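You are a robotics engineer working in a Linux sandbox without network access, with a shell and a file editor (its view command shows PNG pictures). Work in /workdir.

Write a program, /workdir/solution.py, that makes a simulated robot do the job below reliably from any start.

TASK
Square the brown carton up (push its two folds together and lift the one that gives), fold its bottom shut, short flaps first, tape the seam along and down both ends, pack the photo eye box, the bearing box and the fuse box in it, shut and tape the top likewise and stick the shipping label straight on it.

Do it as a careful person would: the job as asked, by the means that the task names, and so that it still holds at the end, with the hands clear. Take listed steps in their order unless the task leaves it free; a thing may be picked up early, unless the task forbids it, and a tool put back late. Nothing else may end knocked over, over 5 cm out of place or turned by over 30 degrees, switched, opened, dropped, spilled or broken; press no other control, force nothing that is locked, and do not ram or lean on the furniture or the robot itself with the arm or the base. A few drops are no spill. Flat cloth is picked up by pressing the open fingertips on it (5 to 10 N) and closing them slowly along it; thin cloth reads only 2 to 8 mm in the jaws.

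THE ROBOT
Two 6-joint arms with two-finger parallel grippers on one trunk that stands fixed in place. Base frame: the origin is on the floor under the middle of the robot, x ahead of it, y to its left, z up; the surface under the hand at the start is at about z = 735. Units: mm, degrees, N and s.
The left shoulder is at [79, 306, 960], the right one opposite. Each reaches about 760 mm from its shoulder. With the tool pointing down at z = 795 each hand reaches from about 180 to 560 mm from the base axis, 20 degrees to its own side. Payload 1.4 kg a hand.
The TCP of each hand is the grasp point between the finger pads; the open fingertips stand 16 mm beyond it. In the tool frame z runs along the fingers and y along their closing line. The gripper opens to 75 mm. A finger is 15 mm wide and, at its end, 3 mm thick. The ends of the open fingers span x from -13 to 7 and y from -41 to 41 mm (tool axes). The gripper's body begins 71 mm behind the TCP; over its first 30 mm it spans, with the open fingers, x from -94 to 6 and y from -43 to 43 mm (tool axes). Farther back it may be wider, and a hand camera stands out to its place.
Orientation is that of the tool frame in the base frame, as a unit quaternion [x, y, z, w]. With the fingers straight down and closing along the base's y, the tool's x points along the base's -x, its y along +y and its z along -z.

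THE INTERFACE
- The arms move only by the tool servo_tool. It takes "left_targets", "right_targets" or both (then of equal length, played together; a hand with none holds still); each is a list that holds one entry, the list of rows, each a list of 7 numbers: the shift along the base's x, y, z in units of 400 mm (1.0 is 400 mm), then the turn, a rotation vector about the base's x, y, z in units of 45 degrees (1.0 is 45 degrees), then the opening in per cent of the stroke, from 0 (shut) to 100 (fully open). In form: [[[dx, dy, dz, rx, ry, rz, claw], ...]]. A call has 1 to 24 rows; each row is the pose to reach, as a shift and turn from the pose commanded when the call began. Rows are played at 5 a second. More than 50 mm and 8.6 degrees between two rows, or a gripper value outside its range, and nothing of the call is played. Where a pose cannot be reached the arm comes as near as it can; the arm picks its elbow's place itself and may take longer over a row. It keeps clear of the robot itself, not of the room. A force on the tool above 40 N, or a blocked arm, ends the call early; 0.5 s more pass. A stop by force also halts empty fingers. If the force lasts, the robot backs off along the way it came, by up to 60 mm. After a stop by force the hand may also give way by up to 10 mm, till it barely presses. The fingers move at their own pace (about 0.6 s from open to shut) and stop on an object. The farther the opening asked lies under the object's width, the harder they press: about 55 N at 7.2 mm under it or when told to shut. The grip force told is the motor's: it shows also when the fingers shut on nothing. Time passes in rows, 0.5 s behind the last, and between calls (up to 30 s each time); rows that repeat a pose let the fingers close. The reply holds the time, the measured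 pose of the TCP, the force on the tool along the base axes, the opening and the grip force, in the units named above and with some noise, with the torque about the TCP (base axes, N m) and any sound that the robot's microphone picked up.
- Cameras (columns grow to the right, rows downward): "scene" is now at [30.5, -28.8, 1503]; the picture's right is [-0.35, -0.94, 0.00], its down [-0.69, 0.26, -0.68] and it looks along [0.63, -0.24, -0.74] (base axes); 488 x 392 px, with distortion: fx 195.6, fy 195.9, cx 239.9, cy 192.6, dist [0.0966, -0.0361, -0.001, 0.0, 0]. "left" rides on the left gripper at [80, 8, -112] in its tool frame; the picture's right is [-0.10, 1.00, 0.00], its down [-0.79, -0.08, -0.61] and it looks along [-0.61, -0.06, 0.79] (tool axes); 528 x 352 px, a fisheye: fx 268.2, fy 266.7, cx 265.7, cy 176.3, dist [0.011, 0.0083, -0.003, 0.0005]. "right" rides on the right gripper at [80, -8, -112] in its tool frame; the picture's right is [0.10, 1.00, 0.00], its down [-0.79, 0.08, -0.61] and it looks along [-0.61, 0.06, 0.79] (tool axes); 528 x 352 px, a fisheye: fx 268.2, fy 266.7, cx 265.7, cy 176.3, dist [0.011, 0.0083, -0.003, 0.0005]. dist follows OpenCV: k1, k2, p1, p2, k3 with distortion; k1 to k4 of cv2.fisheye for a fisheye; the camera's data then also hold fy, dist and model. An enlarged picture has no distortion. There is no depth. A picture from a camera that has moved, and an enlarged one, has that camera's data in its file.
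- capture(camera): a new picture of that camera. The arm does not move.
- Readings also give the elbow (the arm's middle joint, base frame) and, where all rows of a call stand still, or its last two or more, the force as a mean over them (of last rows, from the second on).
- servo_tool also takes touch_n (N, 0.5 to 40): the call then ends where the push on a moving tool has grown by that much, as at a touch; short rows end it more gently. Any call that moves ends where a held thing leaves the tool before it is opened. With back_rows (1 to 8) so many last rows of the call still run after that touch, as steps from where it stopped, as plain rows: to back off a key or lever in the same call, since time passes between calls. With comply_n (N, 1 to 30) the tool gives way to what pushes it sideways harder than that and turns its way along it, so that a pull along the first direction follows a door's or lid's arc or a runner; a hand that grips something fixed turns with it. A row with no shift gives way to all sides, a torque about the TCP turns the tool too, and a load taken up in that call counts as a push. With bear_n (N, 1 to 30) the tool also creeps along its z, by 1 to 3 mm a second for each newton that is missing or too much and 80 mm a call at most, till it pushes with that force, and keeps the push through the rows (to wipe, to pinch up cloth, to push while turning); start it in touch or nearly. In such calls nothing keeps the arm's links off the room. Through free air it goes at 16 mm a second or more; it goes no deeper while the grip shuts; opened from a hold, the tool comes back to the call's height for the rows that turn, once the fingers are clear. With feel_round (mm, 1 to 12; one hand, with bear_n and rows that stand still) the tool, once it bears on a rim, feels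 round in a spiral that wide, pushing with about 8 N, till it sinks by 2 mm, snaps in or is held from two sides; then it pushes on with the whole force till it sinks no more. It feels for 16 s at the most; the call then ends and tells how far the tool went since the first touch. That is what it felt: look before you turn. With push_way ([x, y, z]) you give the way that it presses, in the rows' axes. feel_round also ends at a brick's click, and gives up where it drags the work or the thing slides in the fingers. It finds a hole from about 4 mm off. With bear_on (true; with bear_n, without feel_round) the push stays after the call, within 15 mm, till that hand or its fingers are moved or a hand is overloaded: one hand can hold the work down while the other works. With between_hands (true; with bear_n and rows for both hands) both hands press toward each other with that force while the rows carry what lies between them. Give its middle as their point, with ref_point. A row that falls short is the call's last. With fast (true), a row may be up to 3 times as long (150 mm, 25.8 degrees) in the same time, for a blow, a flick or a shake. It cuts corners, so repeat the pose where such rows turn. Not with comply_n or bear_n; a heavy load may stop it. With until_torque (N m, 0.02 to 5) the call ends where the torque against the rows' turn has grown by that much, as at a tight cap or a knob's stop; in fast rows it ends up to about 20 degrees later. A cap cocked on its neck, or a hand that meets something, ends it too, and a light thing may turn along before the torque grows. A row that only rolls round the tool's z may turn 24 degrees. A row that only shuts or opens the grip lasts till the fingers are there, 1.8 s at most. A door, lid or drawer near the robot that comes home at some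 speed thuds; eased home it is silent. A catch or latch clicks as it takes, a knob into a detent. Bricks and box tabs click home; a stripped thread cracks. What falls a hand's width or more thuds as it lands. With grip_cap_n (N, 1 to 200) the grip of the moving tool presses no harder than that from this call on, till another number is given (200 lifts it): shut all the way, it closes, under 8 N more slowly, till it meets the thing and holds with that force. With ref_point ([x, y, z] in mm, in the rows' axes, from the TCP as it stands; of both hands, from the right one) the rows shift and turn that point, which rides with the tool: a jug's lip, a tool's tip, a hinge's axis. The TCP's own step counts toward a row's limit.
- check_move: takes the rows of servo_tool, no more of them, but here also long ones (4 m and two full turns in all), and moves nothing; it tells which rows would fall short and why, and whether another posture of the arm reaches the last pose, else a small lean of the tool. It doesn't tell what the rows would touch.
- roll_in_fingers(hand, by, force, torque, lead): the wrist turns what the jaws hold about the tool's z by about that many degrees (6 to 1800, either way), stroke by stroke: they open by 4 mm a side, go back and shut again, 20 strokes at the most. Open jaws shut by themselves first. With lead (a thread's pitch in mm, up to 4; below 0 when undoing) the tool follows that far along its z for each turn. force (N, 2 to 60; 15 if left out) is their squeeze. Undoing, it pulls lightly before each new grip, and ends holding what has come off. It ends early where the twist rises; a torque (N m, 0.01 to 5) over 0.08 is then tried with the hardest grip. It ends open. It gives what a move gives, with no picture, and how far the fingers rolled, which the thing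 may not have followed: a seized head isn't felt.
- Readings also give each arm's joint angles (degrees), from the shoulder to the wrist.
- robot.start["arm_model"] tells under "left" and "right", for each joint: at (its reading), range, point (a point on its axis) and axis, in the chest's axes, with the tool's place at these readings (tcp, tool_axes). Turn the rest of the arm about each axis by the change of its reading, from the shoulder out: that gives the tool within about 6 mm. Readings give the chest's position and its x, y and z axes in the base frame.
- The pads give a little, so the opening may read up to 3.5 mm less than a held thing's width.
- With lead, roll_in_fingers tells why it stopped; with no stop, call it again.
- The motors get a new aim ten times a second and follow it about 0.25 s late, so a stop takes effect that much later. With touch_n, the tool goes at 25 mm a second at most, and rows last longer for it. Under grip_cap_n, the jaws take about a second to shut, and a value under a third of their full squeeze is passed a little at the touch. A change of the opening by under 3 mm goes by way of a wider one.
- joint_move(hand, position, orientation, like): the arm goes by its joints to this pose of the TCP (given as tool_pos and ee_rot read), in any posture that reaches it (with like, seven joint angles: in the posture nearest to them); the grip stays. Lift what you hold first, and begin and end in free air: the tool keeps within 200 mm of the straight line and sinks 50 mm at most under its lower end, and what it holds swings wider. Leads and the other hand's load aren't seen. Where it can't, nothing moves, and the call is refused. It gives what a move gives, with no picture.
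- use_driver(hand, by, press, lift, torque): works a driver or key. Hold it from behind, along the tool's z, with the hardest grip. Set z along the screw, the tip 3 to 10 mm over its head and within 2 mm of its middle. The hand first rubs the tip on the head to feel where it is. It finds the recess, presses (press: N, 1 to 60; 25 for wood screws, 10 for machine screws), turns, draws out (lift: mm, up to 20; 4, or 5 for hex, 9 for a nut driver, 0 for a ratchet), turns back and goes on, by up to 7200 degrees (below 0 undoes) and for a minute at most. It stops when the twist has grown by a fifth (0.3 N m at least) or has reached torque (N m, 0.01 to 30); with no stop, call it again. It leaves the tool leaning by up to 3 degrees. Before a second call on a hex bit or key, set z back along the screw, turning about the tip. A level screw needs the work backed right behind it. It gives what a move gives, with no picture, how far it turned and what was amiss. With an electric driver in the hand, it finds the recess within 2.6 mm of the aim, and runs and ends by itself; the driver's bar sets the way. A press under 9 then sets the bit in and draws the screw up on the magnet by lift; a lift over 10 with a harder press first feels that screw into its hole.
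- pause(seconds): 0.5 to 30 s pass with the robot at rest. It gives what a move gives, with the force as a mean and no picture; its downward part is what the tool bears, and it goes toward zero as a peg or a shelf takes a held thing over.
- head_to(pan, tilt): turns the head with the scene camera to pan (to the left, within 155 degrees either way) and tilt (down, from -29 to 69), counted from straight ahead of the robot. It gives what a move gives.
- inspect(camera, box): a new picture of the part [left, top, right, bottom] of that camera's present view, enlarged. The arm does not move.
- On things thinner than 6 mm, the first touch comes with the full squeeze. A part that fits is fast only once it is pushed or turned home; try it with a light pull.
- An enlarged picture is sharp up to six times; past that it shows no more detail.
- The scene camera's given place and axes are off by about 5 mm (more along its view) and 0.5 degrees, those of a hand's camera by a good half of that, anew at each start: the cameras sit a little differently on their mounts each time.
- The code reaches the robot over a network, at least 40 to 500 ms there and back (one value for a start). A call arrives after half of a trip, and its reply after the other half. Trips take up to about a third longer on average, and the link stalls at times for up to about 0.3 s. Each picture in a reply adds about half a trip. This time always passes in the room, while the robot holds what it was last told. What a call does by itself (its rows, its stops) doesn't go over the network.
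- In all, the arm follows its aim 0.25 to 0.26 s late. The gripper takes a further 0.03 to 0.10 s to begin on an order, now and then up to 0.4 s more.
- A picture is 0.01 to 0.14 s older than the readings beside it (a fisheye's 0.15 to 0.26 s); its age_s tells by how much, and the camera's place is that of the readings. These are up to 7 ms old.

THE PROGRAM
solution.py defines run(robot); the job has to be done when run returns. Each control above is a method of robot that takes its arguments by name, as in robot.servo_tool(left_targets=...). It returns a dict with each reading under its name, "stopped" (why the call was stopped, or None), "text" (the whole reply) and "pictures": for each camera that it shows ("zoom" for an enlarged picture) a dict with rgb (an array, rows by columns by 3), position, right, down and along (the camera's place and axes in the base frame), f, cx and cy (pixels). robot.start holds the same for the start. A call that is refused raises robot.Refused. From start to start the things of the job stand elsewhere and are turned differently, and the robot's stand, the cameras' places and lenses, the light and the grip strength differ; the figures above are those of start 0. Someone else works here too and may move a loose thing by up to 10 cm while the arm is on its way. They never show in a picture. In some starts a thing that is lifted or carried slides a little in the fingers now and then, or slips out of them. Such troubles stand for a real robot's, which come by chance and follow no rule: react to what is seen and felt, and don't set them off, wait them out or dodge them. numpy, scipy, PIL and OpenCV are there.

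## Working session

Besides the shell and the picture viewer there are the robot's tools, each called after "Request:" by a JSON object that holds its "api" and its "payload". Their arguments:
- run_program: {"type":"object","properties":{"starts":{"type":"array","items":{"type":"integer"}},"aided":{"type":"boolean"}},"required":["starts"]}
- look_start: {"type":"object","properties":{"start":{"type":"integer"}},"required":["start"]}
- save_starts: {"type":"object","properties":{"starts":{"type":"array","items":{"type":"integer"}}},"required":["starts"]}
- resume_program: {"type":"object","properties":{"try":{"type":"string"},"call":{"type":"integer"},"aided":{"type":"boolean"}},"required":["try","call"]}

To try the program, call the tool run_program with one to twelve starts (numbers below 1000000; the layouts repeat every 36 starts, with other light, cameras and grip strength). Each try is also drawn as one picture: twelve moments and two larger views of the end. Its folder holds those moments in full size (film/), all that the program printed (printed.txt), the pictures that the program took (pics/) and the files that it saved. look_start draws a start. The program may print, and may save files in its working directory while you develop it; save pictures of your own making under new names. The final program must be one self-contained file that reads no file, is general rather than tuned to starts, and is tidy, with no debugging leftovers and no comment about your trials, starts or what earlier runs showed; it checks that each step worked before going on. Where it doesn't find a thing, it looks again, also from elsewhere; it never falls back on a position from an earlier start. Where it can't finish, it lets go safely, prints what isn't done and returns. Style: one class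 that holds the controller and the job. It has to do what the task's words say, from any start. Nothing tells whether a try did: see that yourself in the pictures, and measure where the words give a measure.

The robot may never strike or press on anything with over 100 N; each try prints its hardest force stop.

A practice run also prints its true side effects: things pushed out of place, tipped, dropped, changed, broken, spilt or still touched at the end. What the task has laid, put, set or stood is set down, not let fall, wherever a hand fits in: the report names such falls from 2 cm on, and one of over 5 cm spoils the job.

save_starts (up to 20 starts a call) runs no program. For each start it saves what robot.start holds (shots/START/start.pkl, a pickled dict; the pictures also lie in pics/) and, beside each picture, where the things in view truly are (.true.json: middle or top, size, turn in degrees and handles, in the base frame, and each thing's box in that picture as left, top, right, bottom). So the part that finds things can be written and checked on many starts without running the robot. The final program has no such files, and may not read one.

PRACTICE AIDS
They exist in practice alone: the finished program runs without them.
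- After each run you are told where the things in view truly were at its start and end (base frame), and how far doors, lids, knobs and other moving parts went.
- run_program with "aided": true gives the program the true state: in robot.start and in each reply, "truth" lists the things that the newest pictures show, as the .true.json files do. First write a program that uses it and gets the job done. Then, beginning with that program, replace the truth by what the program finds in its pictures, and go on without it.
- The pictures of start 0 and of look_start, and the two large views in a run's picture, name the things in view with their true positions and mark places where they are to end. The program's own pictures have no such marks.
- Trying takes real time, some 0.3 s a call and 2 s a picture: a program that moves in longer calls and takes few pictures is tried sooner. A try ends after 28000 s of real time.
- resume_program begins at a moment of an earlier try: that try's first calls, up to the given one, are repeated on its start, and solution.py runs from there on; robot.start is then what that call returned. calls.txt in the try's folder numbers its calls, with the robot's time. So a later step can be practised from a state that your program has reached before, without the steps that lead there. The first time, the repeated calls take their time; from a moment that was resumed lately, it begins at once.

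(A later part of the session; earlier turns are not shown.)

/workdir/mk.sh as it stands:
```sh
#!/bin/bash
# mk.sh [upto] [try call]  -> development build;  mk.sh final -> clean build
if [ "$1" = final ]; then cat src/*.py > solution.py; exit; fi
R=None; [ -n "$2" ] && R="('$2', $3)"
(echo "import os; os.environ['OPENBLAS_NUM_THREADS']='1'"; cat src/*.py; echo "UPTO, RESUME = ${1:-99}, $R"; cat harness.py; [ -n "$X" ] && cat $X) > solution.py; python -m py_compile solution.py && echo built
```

```bash
cd /workdir && cat src/g_job.py
```

```text
    # ------------------------------------------------------------ handling

    def retry(self, work, *arguments, tries=3):
        """Does a piece of work; if it fails, the hands let go and it begins again."""
        for left in range(tries, 0, -1):
            try:
                work(*arguments)
                break
            except (RuntimeError, self.robot.Refused):
                if left == 1:
                    raise
                self.doubt = 3.
                self.let_go()
        self.doubt = 0.

    def let_go(self):
        """Puts back what the hands hold, and takes them clear. A hand that can't move yet is tried again after the other."""
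        carton, low = self.blocks(['carton']), [*SIDE]
        for hand in low * 2:
            if self.opening(hand) < 1.5:
                self.loads[hand] = EMPTY
            tip = self.tip(hand)
            over = [corners[7, 2] + 45 - tip[2, 3] for corners in carton if gap(origin(tip), corners) < 10]
            width = 0 if self.loads[hand].weight else min(75, self.opening(hand) + 12)
            if hand in low:
                with suppress(RuntimeError, self.robot.Refused):
                    self.follow({hand: way(shift(z=np.array([0, max(60 * (tip[2, 3] < 1000), *over, 0)])) @ tip, width)})
                    low.remove(hand)
        for hand in sorted(SIDE, key=lambda hand: self.loads[hand].weight):
            with suppress(RuntimeError, self.robot.Refused):
                if self.loads[hand].weight:
                    self.set_down(hand, *self.returns[hand])
                self.stand_back(hands=[hand])
        self.cap = FIRM

    def grasp(self, hand, name, phases, load, width, cap):
        """Picks a thing up; width is what it measures between the fingers."""
        self.approach({hand: phases})
        offset = on_table(*self.confirm(hand, name)) @ inverse(on_table(*self.places[name]))
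        _, down, shut, lift = (moved(offset, whole) for whole in phases)
        self.follow({hand: down})
        if length(origin(self.tip(hand)) - origin(down.poses[-1])) > 9:
            raise RuntimeError(f'the hand did not get round the {name}')
        self.cap = cap
        self.follow({hand: shut}, hold=5)
        if abs(self.opening(hand) - width) > 6:
            raise RuntimeError(f'the {name} is not in the fingers')
        self.loads[hand] = load
        self.returns[hand] = name, leaving(np.concatenate([lift.poses[::-1], shut.poses]), down.widths[0]), self.places.pop(name)
        self.follow({hand: lift})
        if abs(self.opening(hand) - width) > 6:
            raise RuntimeError(f'the {name} slipped')

    def set_down(self, hand, name, phases, place=None):
        """Sets down what the hand holds; place is where that then lies on the table. If it catches, it is tried to each side."""
        width, meant = self.opening(hand), phases
        self.approach({hand: [part(phases[0], slice(-1))]})
        for aside in (0, 8, -8):
            phases = [moved(shift(*aside * meant[0].poses[-1, :2, 0]), whole) for whole in meant]
            self.follow({hand: part(phases[0], slice(-3 if aside else -1, None))}, 8, 2)
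            height = self.tip(hand)[2, 3] - phases[0].poses[-1, 2, 3]
            if height < 11:
                break
        if abs(self.opening(hand) - width) > 6:
            raise RuntimeError(f'the {name} slipped')
        if height > 42:
            raise RuntimeError(f'the {name} does not go down')
        self.loads[hand] = EMPTY
        if place is not None:
            self.places[name] = place
        self.phase({hand: phases}, 1, hold=3)
        self.phase({hand: phases}, 2, 22, 0)
        self.cap = FIRM

    def clutter(self, name, frames):
        """The cost of a box's lying at these frames, for what is near it and the table's edges."""
        balls, radius = floor_balls(HULLS[name][0] * (1, 1.5, 1))
        edge = np.minimum(frames[..., 0, 3] - self.near, self.left - frames[..., 1, 3]).min(-1) - 45
        return self.hindrance(carry(frames, balls), radius, np.inf) + dread(edge, 8)

    def shift_box(self, name, drawback):
        """Carries a box to the spot on the table with the least drawback; if no hand gets round it, it is only drawn free."""
        self.stand_back()
        self.refind(name)
        grips = [(hand, box_grip(name, lean, 0)) for hand in SIDE for lean in (0, 15, 30, 44, -15, -30, -44)]
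        options = []
        with self.reaching_for(name) as start:
            picks = [self.effort([(hand, picking(name, grip))], start) for hand, grip in grips]
            for k in np.argsort(picks)[:4]:
                hand, grip = grips[k]

                def cost(spots):
                    return (self.effort([(hand, putting(name, grip))], spots) + self.clutter(name, on_table(*spots.T)[:, None])
                            + drawback(spots) + length(spots[:, :2] - start[:2]) / 150)
                if picks[k] < 10:
                    spot, total = search(cost, (self.near + 110, 60, start[2]), (90, 130, 120), 120)
                    options.append((total + picks[k], k, spot, self.plan(hand, picking(name, grip), start),
                                    self.plan(hand, putting(name, grip), spot)))
        if not options:
            return self.draw_box(name)
        _, k, spot, pick, put = min(options)
        hand, grip = grips[k]
        self.grasp(hand, name, pick, box_load(name, grip), BOXES[name][1][1], GENTLE)
        self.set_down(hand, name, put, spot)

    def draw_box(self, name):
        """Draws a box to where a hand gets round it, with a fingertip on it."""
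        action, options = sliding(0, 0, BOXES[name][1][2], 4), []
        with self.reaching_for(name) as start:
            for hand in SIDE:
                def cost(spots):
                    picks = [self.effort([(hand, picking(name, box_grip(name, lean, 0)))], spots) for lean in (0, 20, -20)]
                    return (self.effort([(hand, action)], start, spots) + np.min(picks, 0) + length(spots - start) / 40
                            + self.clutter(name, between(start, spots, (.4, .7, 1))))
                spot, total = search(cost, start, (50, 50, 0), 40, 4)
                options.append((total, hand, spot))
            _, hand, spot = min(options)
            plans = {hand: self.plan(hand, action, start, spot)}
        self.approach(plans, 14)
        self.places[name] = spot

    def facing(self, yaw):
        """The carton's place, with that one of its two like directions that is nearer to yaw."""
        x, y, now = self.places['carton']
        self.places['carton'] = np.array([x, y, yaw + wrap(now - yaw, 180)])
        return self.places['carton']

    def slide(self, goal):
        """Slides the flat or the shut carton toward a place, with a fingertip of each hand on it."""
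        start, hull = self.places['carton'], bounds(self.shape)
        points = block(*(np.linspace(low + 28, high - 28, 2 + int((high - low) / 110)) for low, high in zip(hull[0, :2], hull[7, :2])),
                       [min(hull[7, 2], 9) if self.corner < 20 else hull[7, 2]])
        actions, choices = [sliding(*point) for point in points], []
        apart = length(points[:, None] - points)
        lopsided = length((points[:, None] + points)[..., :2] / 2 - hull.mean(0)[:2])
        for share in np.array((1, .6, .3)) * min(1, 40 / (abs(goal[2] - start[2]) + .1)):
            stop = start + share * (goal - start)
            left, right = (np.array([self.rate(hand, action, start, stop).min() for action in actions]) for hand in SIDE)
            leftward = (lambda ys: ys[:, None] - ys)(carry(between(start, stop, [.5])[0], points)[:, 1])
            costs = left[:, None] + right + dread(apart - 60, 40) + dread(leftward - 110, 20) + lopsided / 12 + 12 * (1 - share)
            choices.append((costs.min(), share, stop, np.unravel_index(costs.argmin(), costs.shape)))
        _, _, stop, chosen = min(choices)
        plans = {hand: self.plan(hand, actions[k], start, stop) for hand, k in zip(SIDE, chosen)}
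        self.approach(plans, 14)
        self.places['carton'] = stop

    def drag(self, goal):
        """Drags the open carton toward a place by one of its long flaps."""
        start, action, choices = self.places['carton'], dragging(self.middle), []
        for hand, share in itertools.product(SIDE, (1, .75, .5, .3)):
            stop = start + share * (goal - start)
            choices.append((self.rate(hand, action, start, stop).min() + 16 * (1 - share), hand, share, stop))
        _, hand, _, stop = min(choices)
        plans = {hand: self.plan(hand, action, start, stop)}
        self.approach(plans)
        self.cap = GENTLE
        self.phase(plans, 1, hold=5)
        if not 1 < self.opening(hand) < 9:
            raise RuntimeError('the flap is not in the fingers')
        self.phase(plans, 2, 12, 2)
        self.places['carton'] = stop
        self.phase(plans, 3, hold=3)
        self.cap = FIRM
        self.phase(plans, 4, 25, 0)

    def bring(self, needs, yaw, move):
        """Moves the carton, and boxes that are in the way, till needs(places, boxes) is low; it is to point about at yaw."""
        hull = bounds(self.shape)
        for content in range(2, 11):
            start = self.places['carton']

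            def cost(places, boxes=3):
                return needs(places, boxes) + self.crowding(hull, start, places, boxes) + dread(50 - abs(places[:, 2] - yaw), 3)
            goal, least = search(cost, (*start[:2], yaw), (60, 70, 14))
            if cost(start[None])[0] < least + content:
                goal = start
            total, blame = cost(goal[None], np.inf)[0], {}
            for name in set(BOXES) & set(self.places):
                place = self.places.pop(name)
                blame[name], self.places[name] = total - cost(goal[None], np.inf)[0], place
            if max([0, *blame.values()]) > 5 + content:
                zone = [carry(frame, hull) for frame in between(start, goal, (.5, 1))]
                self.retry(self.shift_box, max(blame, key=blame.get),
                           lambda spots: sum(dread(gap(vectors(*spots.T[:2], TABLE), corners) - 70, 35) for corners in zone))
            elif goal is start:
                return
            else:
                move(goal)
            self.measure()
        raise RuntimeError('the carton does not go where it is needed')

    def tip_over(self, motion, earlier, later, needs):
        """Gives the carton a quarter turn, from one shape into another and to where needs(places, boxes) is low."""
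        if self.measure(earlier, later):
            return
        start, works, hull = self.places['carton'], self.both(tipping, *motion), bounds(earlier + later)
        goal = search(lambda places: self.effort(works, start, places) + needs(places, 3) + self.crowding(hull, start, places),
                      start, (35, 45, 8))[0]
        plans = {hand: self.plan(hand, action, start, goal) for hand, action in works}
        self.approach(plans)
        self.phase(plans, 1, 8, 2)
        if self.span() < 2 * motion[1] - 25:
            raise RuntimeError('the carton is not between the hands')
        self.phase(plans, 2, 15)
        self.places['carton'], self.shape = goal, later
        self.phase(plans, 3, 12, 0)
        if self.measure(later, earlier):
            raise RuntimeError('the carton did not turn over')

    # ------------------------------------------------------------ the steps

    def both(self, action, *arguments):
        return [(hand, action(hand, *arguments)) for hand in SIDE]

    def needs(self, works):
        return lambda places, boxes: self.effort(works, places, boxes=boxes)

    def span(self):
        return length(origin(self.tip('left')) - origin(self.tip('right')))

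    def square_up(self):
        """Opens the carton and holds it beyond square, for so long that it springs back to square."""
        for height in (8.5, 10, 7, 9.3, 7.8, 11, 8.5):
            self.measure_corner()
            if 88.5 < self.corner < 98:
                return
            if self.corner < 10:
                self.shape = SHAPES['carton']
                self.bring(self.needs(self.both(squaring, 'right', FLAT) + self.both(tipping, *STAND_UP)), -90, self.slide)
            pusher = 'right' if self.corner < 90 else 'left'
            corner = min(self.corner, 180 - self.corner)
            plans = {hand: self.plan(hand, action) for hand, action in self.both(squaring, pusher, corner, height)}
            self.approach(plans)
            if corner > 10:
                self.follow({hand: chain(phases[2:5]) for hand, phases in plans.items()}, 20, 0)
            elif not self.break_open(plans):
                continue
            self.shape = lying_shape(80)
            self.phase(plans, 5, 12, 2)
            self.phase(plans, 6, 25, 0)
            self.phase({pusher: plans[pusher]}, 7, 10)
            self.reading = self.robot.pause(seconds=WALL_HOLD if pusher == 'right' else .5)
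            self.phase({pusher: plans[pusher]}, 8, 18, 0)
        raise RuntimeError('the carton does not stay square')

    def break_open(self, plans):
        """Pushes the folds of the folded carton together and lifts one. If it does not give, the hands leave it."""
        self.phase(plans, 1, 4, 3)
        for hand in SIDE:
            if abs(self.tip(hand)[2, 3] - TABLE) < 6:
                self.touches[hand].append(self.bent_joints(hand))
                self.fit_arm(hand)
        self.follow({'left': plans['left'][2], 'right': part(plans['right'][0], [-1])}, 6)
        rise = self.level('right', plans['right'][2])
        self.follow({'left': part(plans['left'][3], [0]), 'right': moved(rise, part(plans['right'][3], [0]))}, 10, 2)
        flat = self.span()
        if flat > CARTON_LENGTH + CARTON_WIDTH - 12:
            self.follow({'left': plans['left'][3], 'right': moved(rise, plans['right'][3])}, 10, 2)
            self.phase(plans, 4, 6, 3)
            if 8 < flat - self.span() < 40:
                return True
            self.follow({hand: part(chain(phases[:5]), [14, 12, 10, 8, 6]) for hand, phases in plans.items()}, 15)
        self.follow({hand: part(chain(phases[:5]), [4, 3, 1, 0]) for hand, phases in plans.items()}, 15)
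        return False

    def stand_up(self):
        self.tip_over(STAND_UP, lying_shape(self.corner), standing(UPSIDE_DOWN), self.needs(self.both(creasing, UPSIDE_DOWN)))

    def lay_on_end(self):
        self.facing(0)
        self.tip_over(LAY_ON_END, standing(UPSIDE_DOWN, 90, 90), ON_END, self.needs(self.both(tipping, *SET_UPRIGHT)))

    def set_upright(self):
        self.tip_over(SET_UPRIGHT, ON_END, standing(UPRIGHT), lambda places, boxes: 0)
        self.middle = UPRIGHT

    def fold_short_flaps(self):
        self.measure()
        works = self.both(creasing, self.middle)
        self.facing(-90)
        self.bring(self.needs(works), -90, self.drag)
        plans = {hand: self.plan(hand, action) for hand, action in works}
        self.approach(plans)
        self.phase(plans, 1, 15)
        self.reading = self.robot.pause(seconds=FLAP_HOLD)
        self.phase(plans, 2, 20, 0)
        if self.measure(standing(self.middle, 90), standing(self.middle)):
            raise RuntimeError('the short flaps stay up')

    def choose_gun_grip(self):
        """The hand's pose on the gun, and the phases of taking it."""
        grips = [(cost, gun_grip(*style)) for cost, style in styles({35: 0, 42: 1, 27: 2, 47: 3}, {-45: 0, -65: 2, -90: 5})]
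        action = [(cost, taking(shift(z=GUN_REST) @ grip, 52, 100)) for cost, grip in grips]
        with self.reaching_for('tape gun') as place:
            best = self.choose(self.rate('right', action, place))
            return grips[best][1], self.plan('right', [action[best]], place)

    def tape_shut(self):
        """Folds the long flaps, holds them with the left hand and tapes them with the right."""
        shapes = [standing(self.middle, 90, angle) for angle in (0, 48, 90)]
        bent = self.measure(*shapes[:3 if self.doubt else 1])
        self.stand_back(PARKED, ['right'])
        self.refind('tape gun')
        grip, _ = self.choose_gun_grip()
        seam, side = holding(self.middle)
        works = self.both(folding, self.middle) + [('left', seam), ('left', side), ('right', taping(self.middle, grip), gun_load(grip))]
        self.facing(0)
        self.bring(self.needs(works + self.both(tipping, *LAY_ON_END) * (self.middle == UPSIDE_DOWN)), 10,
                   self.slide if bent else self.drag)
        seam, side = self.plan('left', seam), self.plan('left', side)
        self.fold_long_flaps(seam[0])
        grip, pick = self.choose_gun_grip()
        self.grasp('right', 'tape gun', pick, gun_load(grip), 22, FIRM)
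        self.roll_tape(self.plan('right', taping(self.middle, grip), load=self.loads['right']), seam, side)
        self.stand_back(hands=['left'])
        self.set_down('right', *self.returns['right'])
        if self.measure(*shapes[:0:-1]) or self.tape_cover() < .8:
            raise RuntimeError('the seam is not taped')

    def fold_long_flaps(self, hold):
        """Both hands fold a flap; then the left one goes on to hold both down."""
        def strayed(hand, whole):
            return origin(self.tip(hand)) - origin(whole.poses[-1])
        plans = {hand: self.plan(hand, action) for hand, action in self.both(folding, self.middle)}
        self.approach(plans)
        self.phase(plans, 1, 10, 2)
        if max(length(strayed(hand, plans[hand][1])) for hand in SIDE) > 18:
            raise RuntimeError('the long flaps do not shut')
        self.shape = standing(self.middle, 90, 90)
        self.reading = self.robot.pause(seconds=8.)
        self.follow({'left': chain([plans['left'][2], hold])}, 15, 2)
        if abs(strayed('left', hold)[2] - 3) > 8:
            raise RuntimeError('the long flaps do not lie flat')
        self.phase({'right': plans['right']}, 2, 22, 0)

    def roll_tape(self, tape, seam, side):
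        """Runs the gun over the carton; the left hand gives way once the tape holds the flaps."""
        self.approach({'right': tape})
        laid = ['rip' in self.roll(whole, seam[0]) for whole in tape[1:3]]
        if all(laid):
            self.follow({'left': chain([seam[1], side[0]])}, 15)
            laid += ['rip' in self.roll(whole, side[0]) for whole in tape[3:5]]
        if not all(laid):
            raise RuntimeError('the tape does not run')
        any('snap' in self.roll(part(tape[5], [k]), side[0]) for k in range(len(tape[5].poses)))
        self.follow({'right': tape[6], 'left': side[1]}, 20)

    def roll(self, tape, hold):
        """The gun follows a way while the left hand holds the carton against it. Gives what was heard."""
        self.heard = ''
        forces = hold.forces[-1] - .8 * tape.forces * (1, 1, 0)
        self.follow({'right': tape, 'left': way(hold.poses[-1], hold.widths[-1], forces)}, 11)
        return self.heard
```

```bash
cd /workdir && cat src/h_pack.py
```

```text
    @staticmethod
    def packing_options(name):
        """For each hand and grip that fit in the carton: both, the packing and the picking."""
        options = []
        for lean in (0, 6, -6, 12, -12, 18, -18, 24):
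            grips = [box_grip(name, lean, x) for x in (0, 8, -8, 16, -16)]
            fits = [(min(cost for cost, _ in action), k, action) for k, action in enumerate(packing(name, grip) for grip in grips) if action]
            if fits:
                _, k, action = min(fits)
                options += [(hand, grips[k], action, picking(name, grips[k])) for hand in SIDE]
        return options

    def pick_costs(self, name, options):
        with self.reaching_for(name) as place:
            return np.array([self.effort([(hand, pick)], place) for hand, _, _, pick in options])

    def place_for_packing(self):
        self.measure()
        options = {name: self.packing_options(name) for name in BOXES}
        picks = {name: np.minimum(self.pick_costs(name, options[name]), 10) for name in BOXES}

        def needs(places, boxes):
            return sum(np.min([self.effort([(hand, action)], places, boxes=0) + pick
                               for (hand, _, action, _), pick in zip(options[name], picks[name])], 0) for name in BOXES)
        self.bring(needs, self.facing(-40)[2], self.drag)

    def pack(self, name):
        """Packs a box; one that no hand can take straight to the carton is first laid within reach."""
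        options = self.packing_options(name)
        for _ in range(4):
            self.measure()
            if name not in self.places and self.seen_inside(name):
                return
            self.refind(name)
            packs = np.array([self.effort([(hand, action)], self.places['carton']) for hand, _, action, _ in options])
            costs = packs + self.pick_costs(name, options)
            if costs.min() < packs.min() + 10:
                break
            hand, _, _, pick = options[packs.argmin()]
            self.shift_box(name, lambda spots: self.effort([(hand, pick)], spots))
        else:
            raise RuntimeError(f'the {name} is out of reach')
        hand, grip, action, pick = options[self.choose(costs)]
        with self.reaching_for(name) as place:
            pick = self.plan(hand, pick, place)
        self.grasp(hand, name, pick, box_load(name, grip), BOXES[name][1][1], GENTLE)
        self.set_down(hand, name, self.plan(hand, action))

    def label_options(self):
        """For the best grips and both halves of the top: the cost of peeling, the hand, the grip and the label's frame."""
        grips = [(cost, hand, label_grip(*style)) for hand in SIDE
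                 for cost, style in styles({0: 0, 20: .5, -20: .5, 38: 1.5, -38: 1.5, 52: 4, -52: 4}, {90: 0, -90: 0})]
        with self.reaching_for('label') as place:
            grips = [(cost + self.effort([(hand, peeling(grip))], place), hand, grip) for cost, hand, grip in grips]
        return [(*option, shift(0, side, UPRIGHT + HALF_HEIGHTS[0] + BOARD))
                for option in sorted(grips, key=lambda option: option[0])[:10] for side in (30, -30)]

    def lay_label(self):
        """One hand peels the label off and lays it on; the other holds its far end till the fingers are out."""
        def holder(hand, stick):
            return [corners for joints in self.posture(hand, chain(stick[2:]).poses[[0, -1]])[0] for corners in self.arm_blocks(hand, joints)]

        def needs(places, boxes):
            pins = {hand: self.effort([(OTHER[hand], pinning(options[0][3] @ shift(y=-30))[::4])], places) for hand in SIDE}
            return np.min([cost + pins[hand] + self.effort([(hand, sticking(frame, grip))], places)
                           for cost, hand, grip, frame in options], 0)
        self.measure()
        if self.label_on_top() is not None:
            return
        self.refind('label')
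        options = self.label_options()
        self.facing(0)
        self.bring(needs, 0, self.slide)
        place, options, costs = self.places['carton'], self.label_options(), []
        for cost, hand, grip, frame in options:
            cost += self.effort([(hand, sticking(frame, grip))], place)
            if cost < 60:
                cost += self.rate(OTHER[hand], pinning(frame), place, blocks=holder(hand, self.plan(hand, sticking(frame, grip)))).min()
            costs.append(cost)
        _, hand, grip, frame = options[self.choose(costs)]
        with self.reaching_for('label') as place:
            peel = {hand: self.plan(hand, peeling(grip), place)}
        stick = {hand: self.plan(hand, sticking(frame, grip))}
        pin = {OTHER[hand]: self.plan(OTHER[hand], pinning(frame), blocks=holder(hand, stick[hand]))}
        self.approach(peel)
        self.phase(peel, 1, 10, 2)
        self.phase(peel, 2, hold=5)
        self.phase(peel, 3, 7)
        self.approach(stick)
        self.phase(stick, 1, 6, 2)
        self.approach(pin)
        self.phase(stick, 2, 6, 2)
        self.phase(stick, 3, hold=3)
        self.phase(stick, 4, 8)
        self.phase(pin, 1)
        self.measure()
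        if self.label_on_top() is None:
            raise RuntimeError('the label is not on the carton')

    def press_label(self):
        self.measure()
        place = self.label_on_top()
        if place is None:
            raise RuntimeError('the label is not on the carton')
        action = dabbing(shift(*place[:2], UPRIGHT + HALF_HEIGHTS[0] + BOARD) @ turn(Z, place[2]))
        hand = min(SIDE, key=lambda hand: self.effort([(hand, action)], self.places['carton']))
        self.approach({hand: self.plan(hand, action)}, 14)
        self.measure()
        place = self.label_on_top()
        if place is None or abs(place[2]) > 10:
            raise RuntimeError('the label does not lie straight')

    def steps(self):
        shut = [('fold the short flaps', self.fold_short_flaps), ('fold the long flaps and tape the seam', self.tape_shut)]
        return [('find the things', self.survey), ('locate the hands', self.calibrate), ('square the carton up', self.square_up),
                ('stand it bottom up', self.stand_up), *((f'{name} of the bottom', step) for name, step in shut),
                ('lay it on end', self.lay_on_end), ('set it upright', self.set_upright),
                ('bring it within reach', self.place_for_packing),
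                *((f'pack the {name}', lambda name=name: self.pack(name)) for name in BOXES),
                *((f'{name} of the top', step) for name, step in shut),
                ('lay the label on', self.lay_label), ('press the label on', self.press_label)]

    def run(self):
        steps = self.steps()
        try:
            while steps:
                self.retry(steps[0][1])
                del steps[0]
        except (RuntimeError, self.robot.Refused) as trouble:
            print(f'Stopped: {trouble}. Not done:', '; '.join(name for name, _ in steps))
            self.let_go()


def run(robot):
    Packer(robot).run()
```

```bash
cd /workdir && cat > x_hold.py <<'EOF'
_run = run
def run(robot):
    global WALL_HOLD, FLAP_HOLD
    rng = np.random.default_rng(int(abs(robot.start['left_tool_pos'][0] * 1000 + robot.start['right_tool_pos'][1] * 10)))
    WALL_HOLD, FLAP_HOLD = float(rng.choice([8, 12, 18])), float(rng.choice([4, 7, 11]))
    open('log.txt', 'a').write(f'   0    0    0 HOLDS {WALL_HOLD} {FLAP_HOLD}\n')
    _run(robot)
EOF
X=x_hold.py ./mk.sh && cat lg.sh && cat src/f_look.py
```

```text
built
#!/bin/bash
# lg.sh try from to [width]: compact log
awk -v a=${2:-0} -v b=${3:-99999} '$1+0>=a && $1+0<=b' runs/$1/log.txt | grep -v -E 'match_carton|fit_arm' | sed -E 's/ (bearing|fuse bo|photo e|shippin)\[[^ ]+ [^ ]+ [^ ]+//g; s/ F\[-?0\. +-?0\. +-?0\.\]//g; s/\.( |\])/\1/g; s/ +/ /g; s/\[ /[/g; s/follow: //; s/ \(the readings.*//; s/ [a-z]{3}=-?[01]\b//g' | cut -c1-${4:-170}
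    # ------------------------------------------------------------ looking

    def scene_view(self, picture):
        view = view_of(picture)
        return dict(view, pose=view['pose'] @ self.scene_error)

    def hand_view(self, hand):
        """A picture of a hand's camera; the arm must have been at rest."""
        picture = self.robot.capture(camera=hand)['pictures'][hand]
        return dict(view_of(picture), pose=self.tip(hand) @ self.mounts[hand] @ nudge(self.errors[hand][9:]))

    def turn_head(self, pan):
        self.reading = self.robot.head_to(pan=pan, tilt=56.)
        self.scene = self.scene_view(self.robot.capture(camera='scene')['pictures']['scene'])

    def zoom(self, point, size):
        """An enlarged picture, size mm wide, round a point."""
        whole = np.array(self.scene['light'].shape[::-1])
        half = size / 2 * self.scene['f'] / length(point - origin(self.scene['pose'])) * whole / whole[0]
        middle = np.clip(project(self.scene, np.array(point, float)), half, whole - half)
        box = np.r_[middle - half, middle + half].astype(int).tolist()
        return self.scene_view(self.robot.inspect(camera='scene', box=box)['pictures']['zoom'])

    def overviews(self):
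        """Views of the whole table, set after set: from the head, from the head turned, and from the hands."""
        for pan in (-15., -35., 10.):
            self.turn_head(pan)
            yield [self.scene, self.zoom((480, 130, TABLE), 800), self.zoom((520, -400, TABLE), 900)]
        self.stand_back()
        self.reading = self.robot.pause(seconds=1.)
        views = [self.hand_view(hand) for hand in SIDE]
        self.stand_back(PARKED)
        yield views

    def close_up(self, name, place, view=None):
        """Refines a thing's place in this or an enlarged picture. Gives the picture, or None if it is not there."""
        middle = carry(on_table(*place), bounds(SHAPES[name])).mean(0)
        view = view or self.zoom(middle, CLOSE_UP.get(name, 320))
        if name == 'leaflet':
            self.places[name] = np.array(place)
            return view
        if name == 'carton':
            opposite = (*(2 * middle[:2] - place[:2]), place[2] + 180)
            place = min((settle(view, name, guess)[0] for guess in (place, opposite)), key=lambda guess: slot_light(view, guess))
        place, share = settle(view, name, place)
        if share > .45:
            self.places[name] = np.array([*place[:2], wrap(place[2])])
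            return view

    def find(self, names):
        """Searches the table for these things, and gives a close picture of each."""
        self.stand_back(PARKED)
        found = {}
        for views in self.overviews():
            if not self.places:
                self.near, self.left = table_edges(self.scene)
            for name in set(names) - set(found):
                xs = 560 if name == 'leaflet' else 150, 1000
                scans = [scan(view, MARKS[name], xs, (-850, self.left), YAWS.get(name, range(0, 180, 6))) for view in views]
                (score, place), view = max(zip(scans, views), key=lambda pair: pair[0][0])
                view = score > .4 and (self.close_up(name, place) or view.get('model') == 'fisheye' and self.close_up(name, place, view))
                if view:
                    found[name] = view
            if len(found) == len(names):
                return found
        raise RuntimeError('not found: ' + ', '.join(set(names) - set(found)))

    def hidden(self, name):
        """Whether the carton hides a thing from the head."""
        ray = np.linspace((*self.places[name][:2], TABLE), origin(self.scene['pose']), 60)
        return name != 'carton' and gap(ray, self.blocks(['carton'])[0]).min() < 25

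    def refind(self, name):
        """Looks at a thing where it was, and searches for it if it has gone."""
        if name not in self.places or not (self.close_up(name, self.places[name]) or self.hidden(name)):
            self.find([name])

    def survey(self):
        """Finds everything, and from the things' known sizes how the head camera sits on its mount."""
        views = self.find(list(MARKS))
        del views['leaflet']

        def model(values):
            return [(dict(view, pose=view['pose'] @ nudge(values[:6])), placed(on_table(*place), SHAPES[name]))
                    for (name, view), place in zip(views.items(), values[6:].reshape(-1, 3))]
        start = np.concatenate([np.zeros(6), *(self.places[name] for name in views)])
        values = fit(model, start, [5, 7, 9, .5, .5, .5] + [30, 30, 10] * len(views), (8, 8, 4, 2, 2))[0]
        self.scene_error = self.scene_error @ nudge(values[:6])
        self.places.update(zip(views, values[6:].reshape(-1, 3)))

    def view_points(self, hand, count=8):
        """Postures, as unlike as can be, in which a hand's camera sees much of what is on the table."""
        random, tries = np.random.default_rng(1), 3000
        carton = carry(on_table(*self.places['carton']), bounds(self.shape)).mean(0)
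        others = np.mean([(*self.places[name][:2], TABLE) for name in (*BOXES, 'label')], 0)
        poses = (aim(random.uniform(-70, 70, tries) - 30 * SIDE[hand], random.uniform(-5, 45, tries))
                 @ turn(X, random.uniform(-35, 35, tries)) @ turn(Z, random.uniform(-50, 50, tries)))
        camera = (carton + (others - carton) * (.55 if hand == 'left' else .05) + random.normal(0, 20, (tries, 3))
                  - direct(poses, (-.35, 0, .94)) * random.uniform(280, 400, (tries, 1)))
        poses[:, :3, 3] = camera - direct(poses, origin(self.mounts[hand]))
        joints, frames, room = self.posture(hand, poses)
        middles, radii = self.arm_balls(frames, np.zeros(tries), np.vstack([FINGER_BALLS, HAND_BALLS]))
        margin = np.min([(gap(middles, corners) - radii).min(-1) for corners in self.blocks(self.places)], 0)
        margin = np.minimum(margin, self.body_margin(frames, middles, radii))
        joints = joints[(room > 8) & (margin > 55) & (origin(poses)[:, 2] > TABLE + 120) & (poses[:, 2, 2] < -.55)][:150]
        chosen = joints[:1]
        while len(chosen) < count:
            chosen = np.vstack([chosen, joints[length((joints[:, None] - chosen) * (2, 1, 1, 1, 1, .7)).min(1).argmax()]])
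        return chosen[np.argsort(chosen[:, 5])]

    def fit_arm(self, hand):
        """Fits the errors of an arm to where its camera was seen to be and where it touched the table."""
        joints, cameras, weights = map(np.array, zip(*self.sightings[hand]))
        usual = np.array([1, 1, 1, 5, 5, 3, 20, 20, 20, 2.5, 2.5, 4, .35, .35, .35])

        def misses(errors):
            poses = inverse(cameras) @ true_pose(hand, joints, errors) @ self.mounts[hand] @ nudge(errors[9:])
            heights = [(true_pose(hand, touch, errors)[2, 3] - TABLE - 1.2) / .3 for touch in self.touches[hand]]
            return np.concatenate([*(weight @ six_of(pose) for weight, pose in zip(weights, poses)), heights, errors / usual])
        self.errors[hand] = least_squares(misses, self.errors[hand], loss='soft_l1', f_scale=2).x

    def calibrate(self):
        """The arms are not where they read: each camera is located from the things in several postures."""
        before = dict(self.places)
        shape = [piece for name in set(MARKS) - {'leaflet'} for piece in placed(on_table(*self.places[name]), SHAPES[name])]
        for hand in SIDE:
            self.sightings[hand] = []
            for joints in self.view_points(hand):
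                self.travel({hand: np.r_[joints, 0]})
                self.reading = self.robot.pause(seconds=.5)
                pose, share, information = locate(self.hand_view(hand), shape)
                if share > .4:
                    doubt = 4 * inverse(information + 1e-6 * np.eye(6)) + np.diag(np.repeat((.7, .15), 3) ** 2)
                    self.sightings[hand].append((self.bent_joints(hand), pose, np.linalg.cholesky(inverse(doubt)).T))
            self.stand_back(PARKED, [hand])
        for name in ('carton', 'tape gun', *BOXES):
            self.refind(name)
        if length(self.places['carton'] - before['carton']) > 4 or min(map(len, self.sightings.values())) < 5:
            raise RuntimeError('the hands could not be located')
        for hand in SIDE:
            self.fit_arm(hand)

    def carton_looks(self):
        """Pictures of the carton, each with places to look for it: where it was, then all round, then from the side."""
        place = self.places['carton']
        middle = carry(on_table(*place), bounds(self.shape)).mean(0)
        self.stand_back()
        yield self.zoom(middle, 620), place[None]
        self.stand_back(PARKED)
        for pan in (-15., -30.):
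            self.turn_head(pan)
            yield self.zoom(middle, 900), place + block(range(-120, 121, 40), range(-120, 121, 40), (-40, -20, 0, 20, 40))

    @staticmethod
    def match(view, shape, guesses):
        """The values near these guesses with which shape(values) suits a picture best, and the share of its outline met."""
        values = max(guesses, key=lambda values: agreement(view, shape(values)))
        values = climb(lambda values: agreement(view, shape(values)), values, (10, 10, 6, 8)[:len(values)])[0]
        return fit(lambda values: [(view, shape(values))], values, [10] * len(values), (16, 8, 4, 2, 2))[:2]

    def measure(self, *shapes):
        """Measures the carton, and tells which of these shapes it has; without any, it has kept its shape."""
        shapes = shapes or [self.shape]
        for view, guesses in self.carton_looks():
            matches = [self.match(view, lambda place: placed(on_table(*place), shape), guesses) for shape in shapes]
            best = int(np.argmax([share for _, share in matches]))
            if matches[best][1] > .35:
                self.places['carton'], self.shape, self.sight = matches[best][0], shapes[best], view
                return best
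        raise RuntimeError('the carton is not as it should be')

    def measure_corner(self):
        """Measures the lying carton and the angle between its walls."""
        def shape(values):
            return placed(on_table(*values[:3]), lying_shape(values[3]))
        for view, guesses in self.carton_looks():
            values, share = max((self.match(view, shape, np.column_stack([guesses, np.full(len(guesses), corner)]))
                                 for corner in (8, 45, 90)), key=lambda result: result[1])
            if share > .35:
                self.places['carton'], self.corner = values[:3], max(values[3], FLAT)
                self.shape = lying_shape(self.corner)
                return
        raise RuntimeError('the carton is not as it should be')

    def confirm(self, hand, name):
        """Checks with the camera of the hand that has come for a thing that it still lies there, and where exactly."""
        self.reading = self.robot.pause(seconds=.5)
        view = self.hand_view(hand)
        place, share, _ = fit(lambda values: [(view, placed(on_table(*values), SHAPES[name]))], self.places[name], (4, 4, 3), (8, 4, 2, 2))
        if share < .25:
            del self.places[name]
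            raise RuntimeError(f'the {name} is no longer where it was')
        return place

    def on_top(self):
        return on_table(*self.places['carton']) @ shift(z=self.middle + HALF_HEIGHTS[0] + BOARD)

    def tape_cover(self):
        """The share of the seam that looks more deeply coloured than the card beside it, in the last picture of the carton."""
        points = carry(self.on_top(), block(range(-100, 101, 5), (-52, -7, 7, 52), [0]))
        depth = sample(self.sight['chroma'].real, project(self.sight, points)).reshape(-1, 4)
        return np.mean(depth[:, 1:3].min(1) - depth[:, ::3].min(1) > .2)

    def label_on_top(self):
        """The label's place on the carton in the last picture of that, or None."""
        def shape(values):
            return placed(self.on_top() @ shift(*values[:2], -FEEDER_HEIGHT) @ turn(Z, values[2]), LABEL)
        guesses = block(range(-40, 41, 10), range(-45, 46, 10), (-15, 0, 15))
        pale = np.clip(1 - self.sight['chroma'].real / .35, 0, 1)
        scores = [cv2.mean(pale, paint(self.sight, shape(values)))[0] for values in guesses]
        view = dict(self.sight, tints={'white': pale})
        place = fit(lambda values: [(view, shape(values))], guesses[np.argmax(scores)], (10, 10, 10), (12, 8, 4, 2, 2))[0]
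        return place if max(scores) > .6 else None

    def seen_inside(self, name):
        """Looks into the carton for a box, with the hand that gets over it best."""
        above = [(cost, [way(shift(z=230) @ aim(*style))]) for cost, style in styles(dict.fromkeys(range(0, 360, 30), 0), {0: 0, 20: 1})]
        hand = min(SIDE, key=lambda hand: self.effort([(hand, above)], self.places['carton']))
        self.approach({hand: self.plan(hand, above)})
        self.reading = self.robot.pause(seconds=.5)
        view = self.hand_view(hand)
        points = carry(on_table(*self.places['carton']), block(range(-105, 106, 5), range(-70, 71, 5), [35]))
        return (sample(tint(view, BOXES[name][0]), project(view, points)) > .5).sum() * 25 > 300
```

```bash
cd /workdir && cat dev.py && cat src/b_see.py && ls runs/039_start30 runs/039_start30/pics | tail -60
```

```text
import glob,json,pickle,time,sys,os
os.environ.setdefault('OMP_NUM_THREADS','1'); os.environ.setdefault('OPENBLAS_NUM_THREADS','1')
_all=f'/tmp/all_{os.getpid()}.py'
open(_all,'w').write(''.join(open(f).read() for f in sorted(glob.glob('/workdir/src/*.py'))))
exec(compile(open(_all).read(),_all,'exec'))
np.set_printoptions(precision=1,suppress=True,linewidth=200)
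def load(f):
    c=json.load(open(f[:-4]+'.json')); c['rgb']=cv2.imread(f)[...,::-1].copy(); return c
def draw(view,shape,im=None,col=(0,255,0),s=1):
    if im is None: im=cv2.resize(np.ascontiguousarray(view['rgb'][...,::-1]),None,fx=s,fy=s,interpolation=cv2.INTER_CUBIC)
    for c,V in shape:
        r=(project(view,outline(view,V,10)@V)+.5)*s-.5
        cv2.polylines(im,[np.round(r*16).astype(np.int32)],True,col,1,cv2.LINE_AA,4)
    return im
def tile(ims,cols,f='v/m.png'):
    h=max(i.shape[0] for i in ims);w=max(i.shape[1] for i in ims)
    ims=[np.pad(i,((0,h-i.shape[0]),(0,w-i.shape[1]),(0,0))) for i in ims]; ims+=[ims[0]*0]*(-len(ims)%cols)
    cv2.imwrite(f,np.vstack([np.hstack(ims[i:i+cols]) for i in range(0,len(ims),cols)]))
def tp(t,dyaw=0): return np.array([*t['centre'][:2],t['yaw']+dyaw])
# ---------------------------------------------------------------- pictures
# A shape is a list of convex parts, each a colour and its corner points.

# direction in the plane of log(R/B) and log(G/sqrt(RB)), its tolerance, and full strength
HUES = {'card': (2, 16, .46), 'blue': (180, 25, .6), 'green': (118, 28, .4), 'yellow': (19, 7, 1.),
        'amber': (8, 8, .8), 'red': (-22, 12, .65)}
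BLEED = .35                                          # pixels by which blur widens a coloured thing


def view_of(picture):
    """A picture with its camera's pose and its colours set against the grey of the room."""
    logs = np.log(cv2.GaussianBlur(picture['rgb'].astype(np.float32), (0, 0), .7) + 6)
    red, green, blue = np.moveaxis(logs, -1, 0)
    chroma, light = red - blue + 1j * (green - (red + blue) / 2), np.exp(logs.mean(-1))
    grey = chroma[(abs(chroma - .03j) < .25) & (light > 40)]
    if grey.size:
        chroma -= np.median(grey.real) + 1j * np.median(grey.imag)
    pose = np.eye(4)
    pose[:3] = np.column_stack([picture[key] for key in ('right', 'down', 'along', 'position')])
    return dict(picture, pose=pose, chroma=chroma, light=light, tints={})


def tint(view, colour):
    """How much each pixel has of a colour, from 0 to 1; white is on a scale of ratios with no ends."""
    if colour not in view['tints']:
        if colour == 'white':
            print_size = np.ones((1 + 2 * int(view['f'] / 350),) * 2, np.uint8)
            amount = np.log(cv2.morphologyEx(view['light'], cv2.MORPH_CLOSE, print_size)) / 1.3
        elif colour == 'black':
            amount = np.clip(2.2 - 3 * view['light'] / np.median(view['light']), 0, 1)
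        else:
            hue, tolerance, strength = HUES[colour]
            along = view['chroma'] * np.exp(-1j * np.radians(hue))
            stray = abs(along.imag) - along.real * sin(tolerance)
            amount = np.clip(along.real / strength, 0, 1) * np.clip(1 - stray / .06, 0, 1)
        view['tints'][colour] = amount.astype(np.float32)
    return view['tints'][colour]


def project(view, points):
    x, y, z = np.moveaxis((points - origin(view['pose'])) @ view['pose'][:3, :3], -1, 0)
    off, k = np.hypot(x, y) + 1e-9, view.get('dist')
    if view.get('model') == 'fisheye':
        angle = np.arctan2(off, z)
        radius = angle * np.polyval([*k[3::-1], 1], angle ** 2)
    else:
        radius = off / np.maximum(z, 1)
        if k is not None:
            radius = radius * np.polyval([k[1], k[0], 1], radius ** 2)
    return np.stack([view['cx'] + view['f'] * x * radius / off,
                     view['cy'] + view.get('fy', view['f']) * y * radius / off], -1)


def sample(image, pixels, outside=0.):
    return map_coordinates(image, [pixels[..., 1], pixels[..., 0]], order=1, cval=outside)


def outline(view, corners, spacing=4):
    """Points round the outline of a convex part, as weights of its corners."""
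    rays = corners - origin(view['pose'])
    ahead = rays.mean(0)
    across = np.cross(ahead, view['pose'][:3, 1])
    flat = rays @ np.column_stack([across * length(ahead), np.cross(ahead, across)]) / (rays @ ahead)[:, None]
    ring = cv2.convexHull(flat.astype(np.float32), returnPoints=False)[:, 0]
    pixels, eye, weights = project(view, corners), np.eye(len(corners)), []
    for a, b in zip(ring, np.roll(ring, -1)):
        steps = 1 + int(min(length(pixels[a] - pixels[b]), 600) / spacing)
        weights.append(eye[a] + np.outer(np.arange(steps) / steps, eye[b] - eye[a]))
    return np.concatenate(weights)


def paint(view, shape):
    """The pixels that a shape covers."""
    mask = np.zeros(view['light'].shape, np.uint8)
    for _, corners in shape:
        if view.get('model') == 'fisheye':
            ring = project(view, outline(view, corners, 15) @ corners)
        else:
            ring = cv2.convexHull(project(view, corners).astype(np.float32))
        cv2.fillPoly(mask, [np.round(ring * 16).astype(np.int32)], 1, shift=4)
    return mask


def agreement(view, shape):
    """Pixels of the right colour under a shape, less a share for those of a wrong one."""
    total = 0
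    for colour in {colour for colour, _ in shape}:
        mask = paint(view, [part for part in shape if part[0] == colour])
        total += (cv2.mean(tint(view, colour), mask)[0] - .35) * cv2.countNonZero(mask)
    return total


def climb(score, start, steps, halvings=3):
    """Pattern search for the values with the best score."""
    best, top = np.array(start, float), score(start)
    for moves in (np.diag(steps)[np.nonzero(steps)] / 2 ** k for k in range(halvings + 1)):
        for _ in range(12):
            before = top
            for move in (*moves, *-moves):
                trial = score(best + move)
                if trial > top:
                    best, top = best + move, trial
            if top == before:
                break
    return best, top


def find_edges(view, shape, reach):
    """Looks across a shape's outline for its colours' edges, up to reach pixels off.

    Gives a function that tells how far another view and shape miss them, and how many were sought.
    """
    mask, found, sought = paint(view, shape).astype(np.float32), [], 0
    offsets = np.arange(-reach - 2.5, reach + 2.6, .5)
    for colour, corners in shape:
        weights = outline(view, corners)
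        ends = project(view, weights @ corners)
        along = np.roll(ends, -1, 0) - ends
        normals = along[:, ::-1] * [1, -1] / (length(along)[:, None] + 1e-9)
        weights = (weights + np.roll(weights, -1, 0)) / 2
        pixels = project(view, weights @ corners)
        free = (sample(mask, pixels + 2.5 * normals, 1.) < .2) & (length(along) > 1.5)
        weights, pixels, normals = weights[free], pixels[free], normals[free]
        profile = sample(tint(view, colour), pixels[:, None] + offsets[:, None] * normals[:, None], np.nan)
        sums = np.lib.stride_tricks.sliding_window_view(profile, 4, axis=1).mean(-1)
        drop = np.nan_to_num(sums[:, :-5] - sums[:, 5:])
        at = 1 + (drop * (1 - .25 * abs(offsets[4:-4]) / reach))[:, 1:-1].argmax(1)
        before, peak, after = (drop[np.arange(len(at)), at + k] for k in (-1, 0, 1))
        off = offsets[at + 4] - BLEED + np.clip((after - before) / (4 * (2 * peak - before - after) + 1e-9), -.5, .5)
        good = peak > .25
        found.append((weights[good], (pixels + off[:, None] * normals)[good], normals[good]))
        sought += len(good)
    targets, normals = (np.concatenate([entry[k] for entry in found]) for k in (1, 2))

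    def misses(view, shape):
        points = np.concatenate([entry[0] @ corners for entry, (_, corners) in zip(found, shape)])
        return ((project(view, points) - targets) * normals).sum(1)
    return misses, sought


def fit(model, start, spread, reaches=(8, 4, 2, 2)):
    """Fits values, known to be within about spread of start, so that outlines meet their edges.

    model(values) gives pairs of a view and a shape. The result is the values, the share of the
    outlines that was met, and the information matrix.
    """
    start, spread = np.array(start, float), np.array(spread, float)
    values = start
    for reach in reaches:
        edges = [find_edges(view, shape, reach) for view, shape in model(values)]
        now, *beside = (np.concatenate([misses(*pair) for (misses, _), pair in zip(edges, model(values + step))])
                        for step in np.vstack([0 * spread, np.eye(len(spread)) * .01]))
        slopes, missed = (np.array(beside) - now) / .01, now
        for scale in np.geomspace(reach, max(.4, reach / 6), 5):
            weighted = slopes / (1 + (missed / scale) ** 2) / max(1, reach / 4) ** 2
            information = weighted @ slopes.T
            step = np.linalg.solve(information + np.diag(spread ** -2), (start - values) / spread ** 2 - weighted @ now)
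            missed = now + step @ slopes
        values = values + step
    return values, (abs(missed) < 1.3).sum() / max(sum(sought for _, sought in edges), 20), information


def from_above(view, image, height, xs, ys):
    """An image of a view, laid out on a level plane; rows go with xs and columns with ys."""
    return sample(image, project(view, np.stack(np.broadcast_arrays(xs[:, None], ys, height), -1)), np.nan)


def face(view, shape, reach=70):
    """The view turned so that the colours of a shape fall on those in the picture."""
    score = 0
    for colour in {colour for colour, _ in shape} & set(HUES):
        mask = paint(view, [part for part in shape if part[0] == colour]).astype(np.float32)
        seen = np.pad(tint(view, colour) - .3, reach)
        score = score + cv2.matchTemplate(seen, mask, cv2.TM_CCORR) / np.sqrt(mask.sum() + 200)
    down, right = np.degrees((np.array(np.unravel_index(score.argmax(), score.shape)) - reach) / view['f'])
    return dict(view, pose=view['pose'] @ nudge([0, 0, 0, down, -right, 0]))


def locate(view, shape):
    """The pose of a hand's camera from a shape whose place is known, the share met and the information."""
    view = face(view, shape)
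    values, share, information = fit(lambda six: [(dict(view, pose=view['pose'] @ nudge(six)), shape)], np.zeros(6),
                                     (15, 15, 15, 3, 3, 3), (20, 12, 8, 4, 2, 2))
    return view['pose'] @ nudge(values), share, information


281_zoom.json
281_zoom.png
290_zoom.json
290_zoom.png
291_zoom.json
291_zoom.png
292_zoom.json
292_zoom.png
296_left.json
296_left.png
307_zoom.json
307_zoom.png
308_zoom.json
308_zoom.png
312_left.json
312_left.png
323_zoom.json
323_zoom.png
324_zoom.json
324_zoom.png
328_left.json
328_left.png
338_zoom.json
338_zoom.png
347_zoom.json
347_zoom.png
358_zoom.json
358_zoom.png
359_zoom.json
359_zoom.png
368_zoom.json
368_zoom.png
377_zoom.json
377_zoom.png
379_zoom.json
379_zoom.png
391_right.json
391_right.png
399_zoom.json
399_zoom.png
401_zoom.json
401_zoom.png
406_zoom.json
406_zoom.png
408_zoom.json
408_zoom.png
411_zoom.json
411_zoom.png
413_zoom.json
413_zoom.png
423_zoom.json
423_zoom.png
424_zoom.json
424_zoom.png
425_zoom.json
425_zoom.png
448_zoom.json
448_zoom.png
449_scene.json
449_scene.png
```

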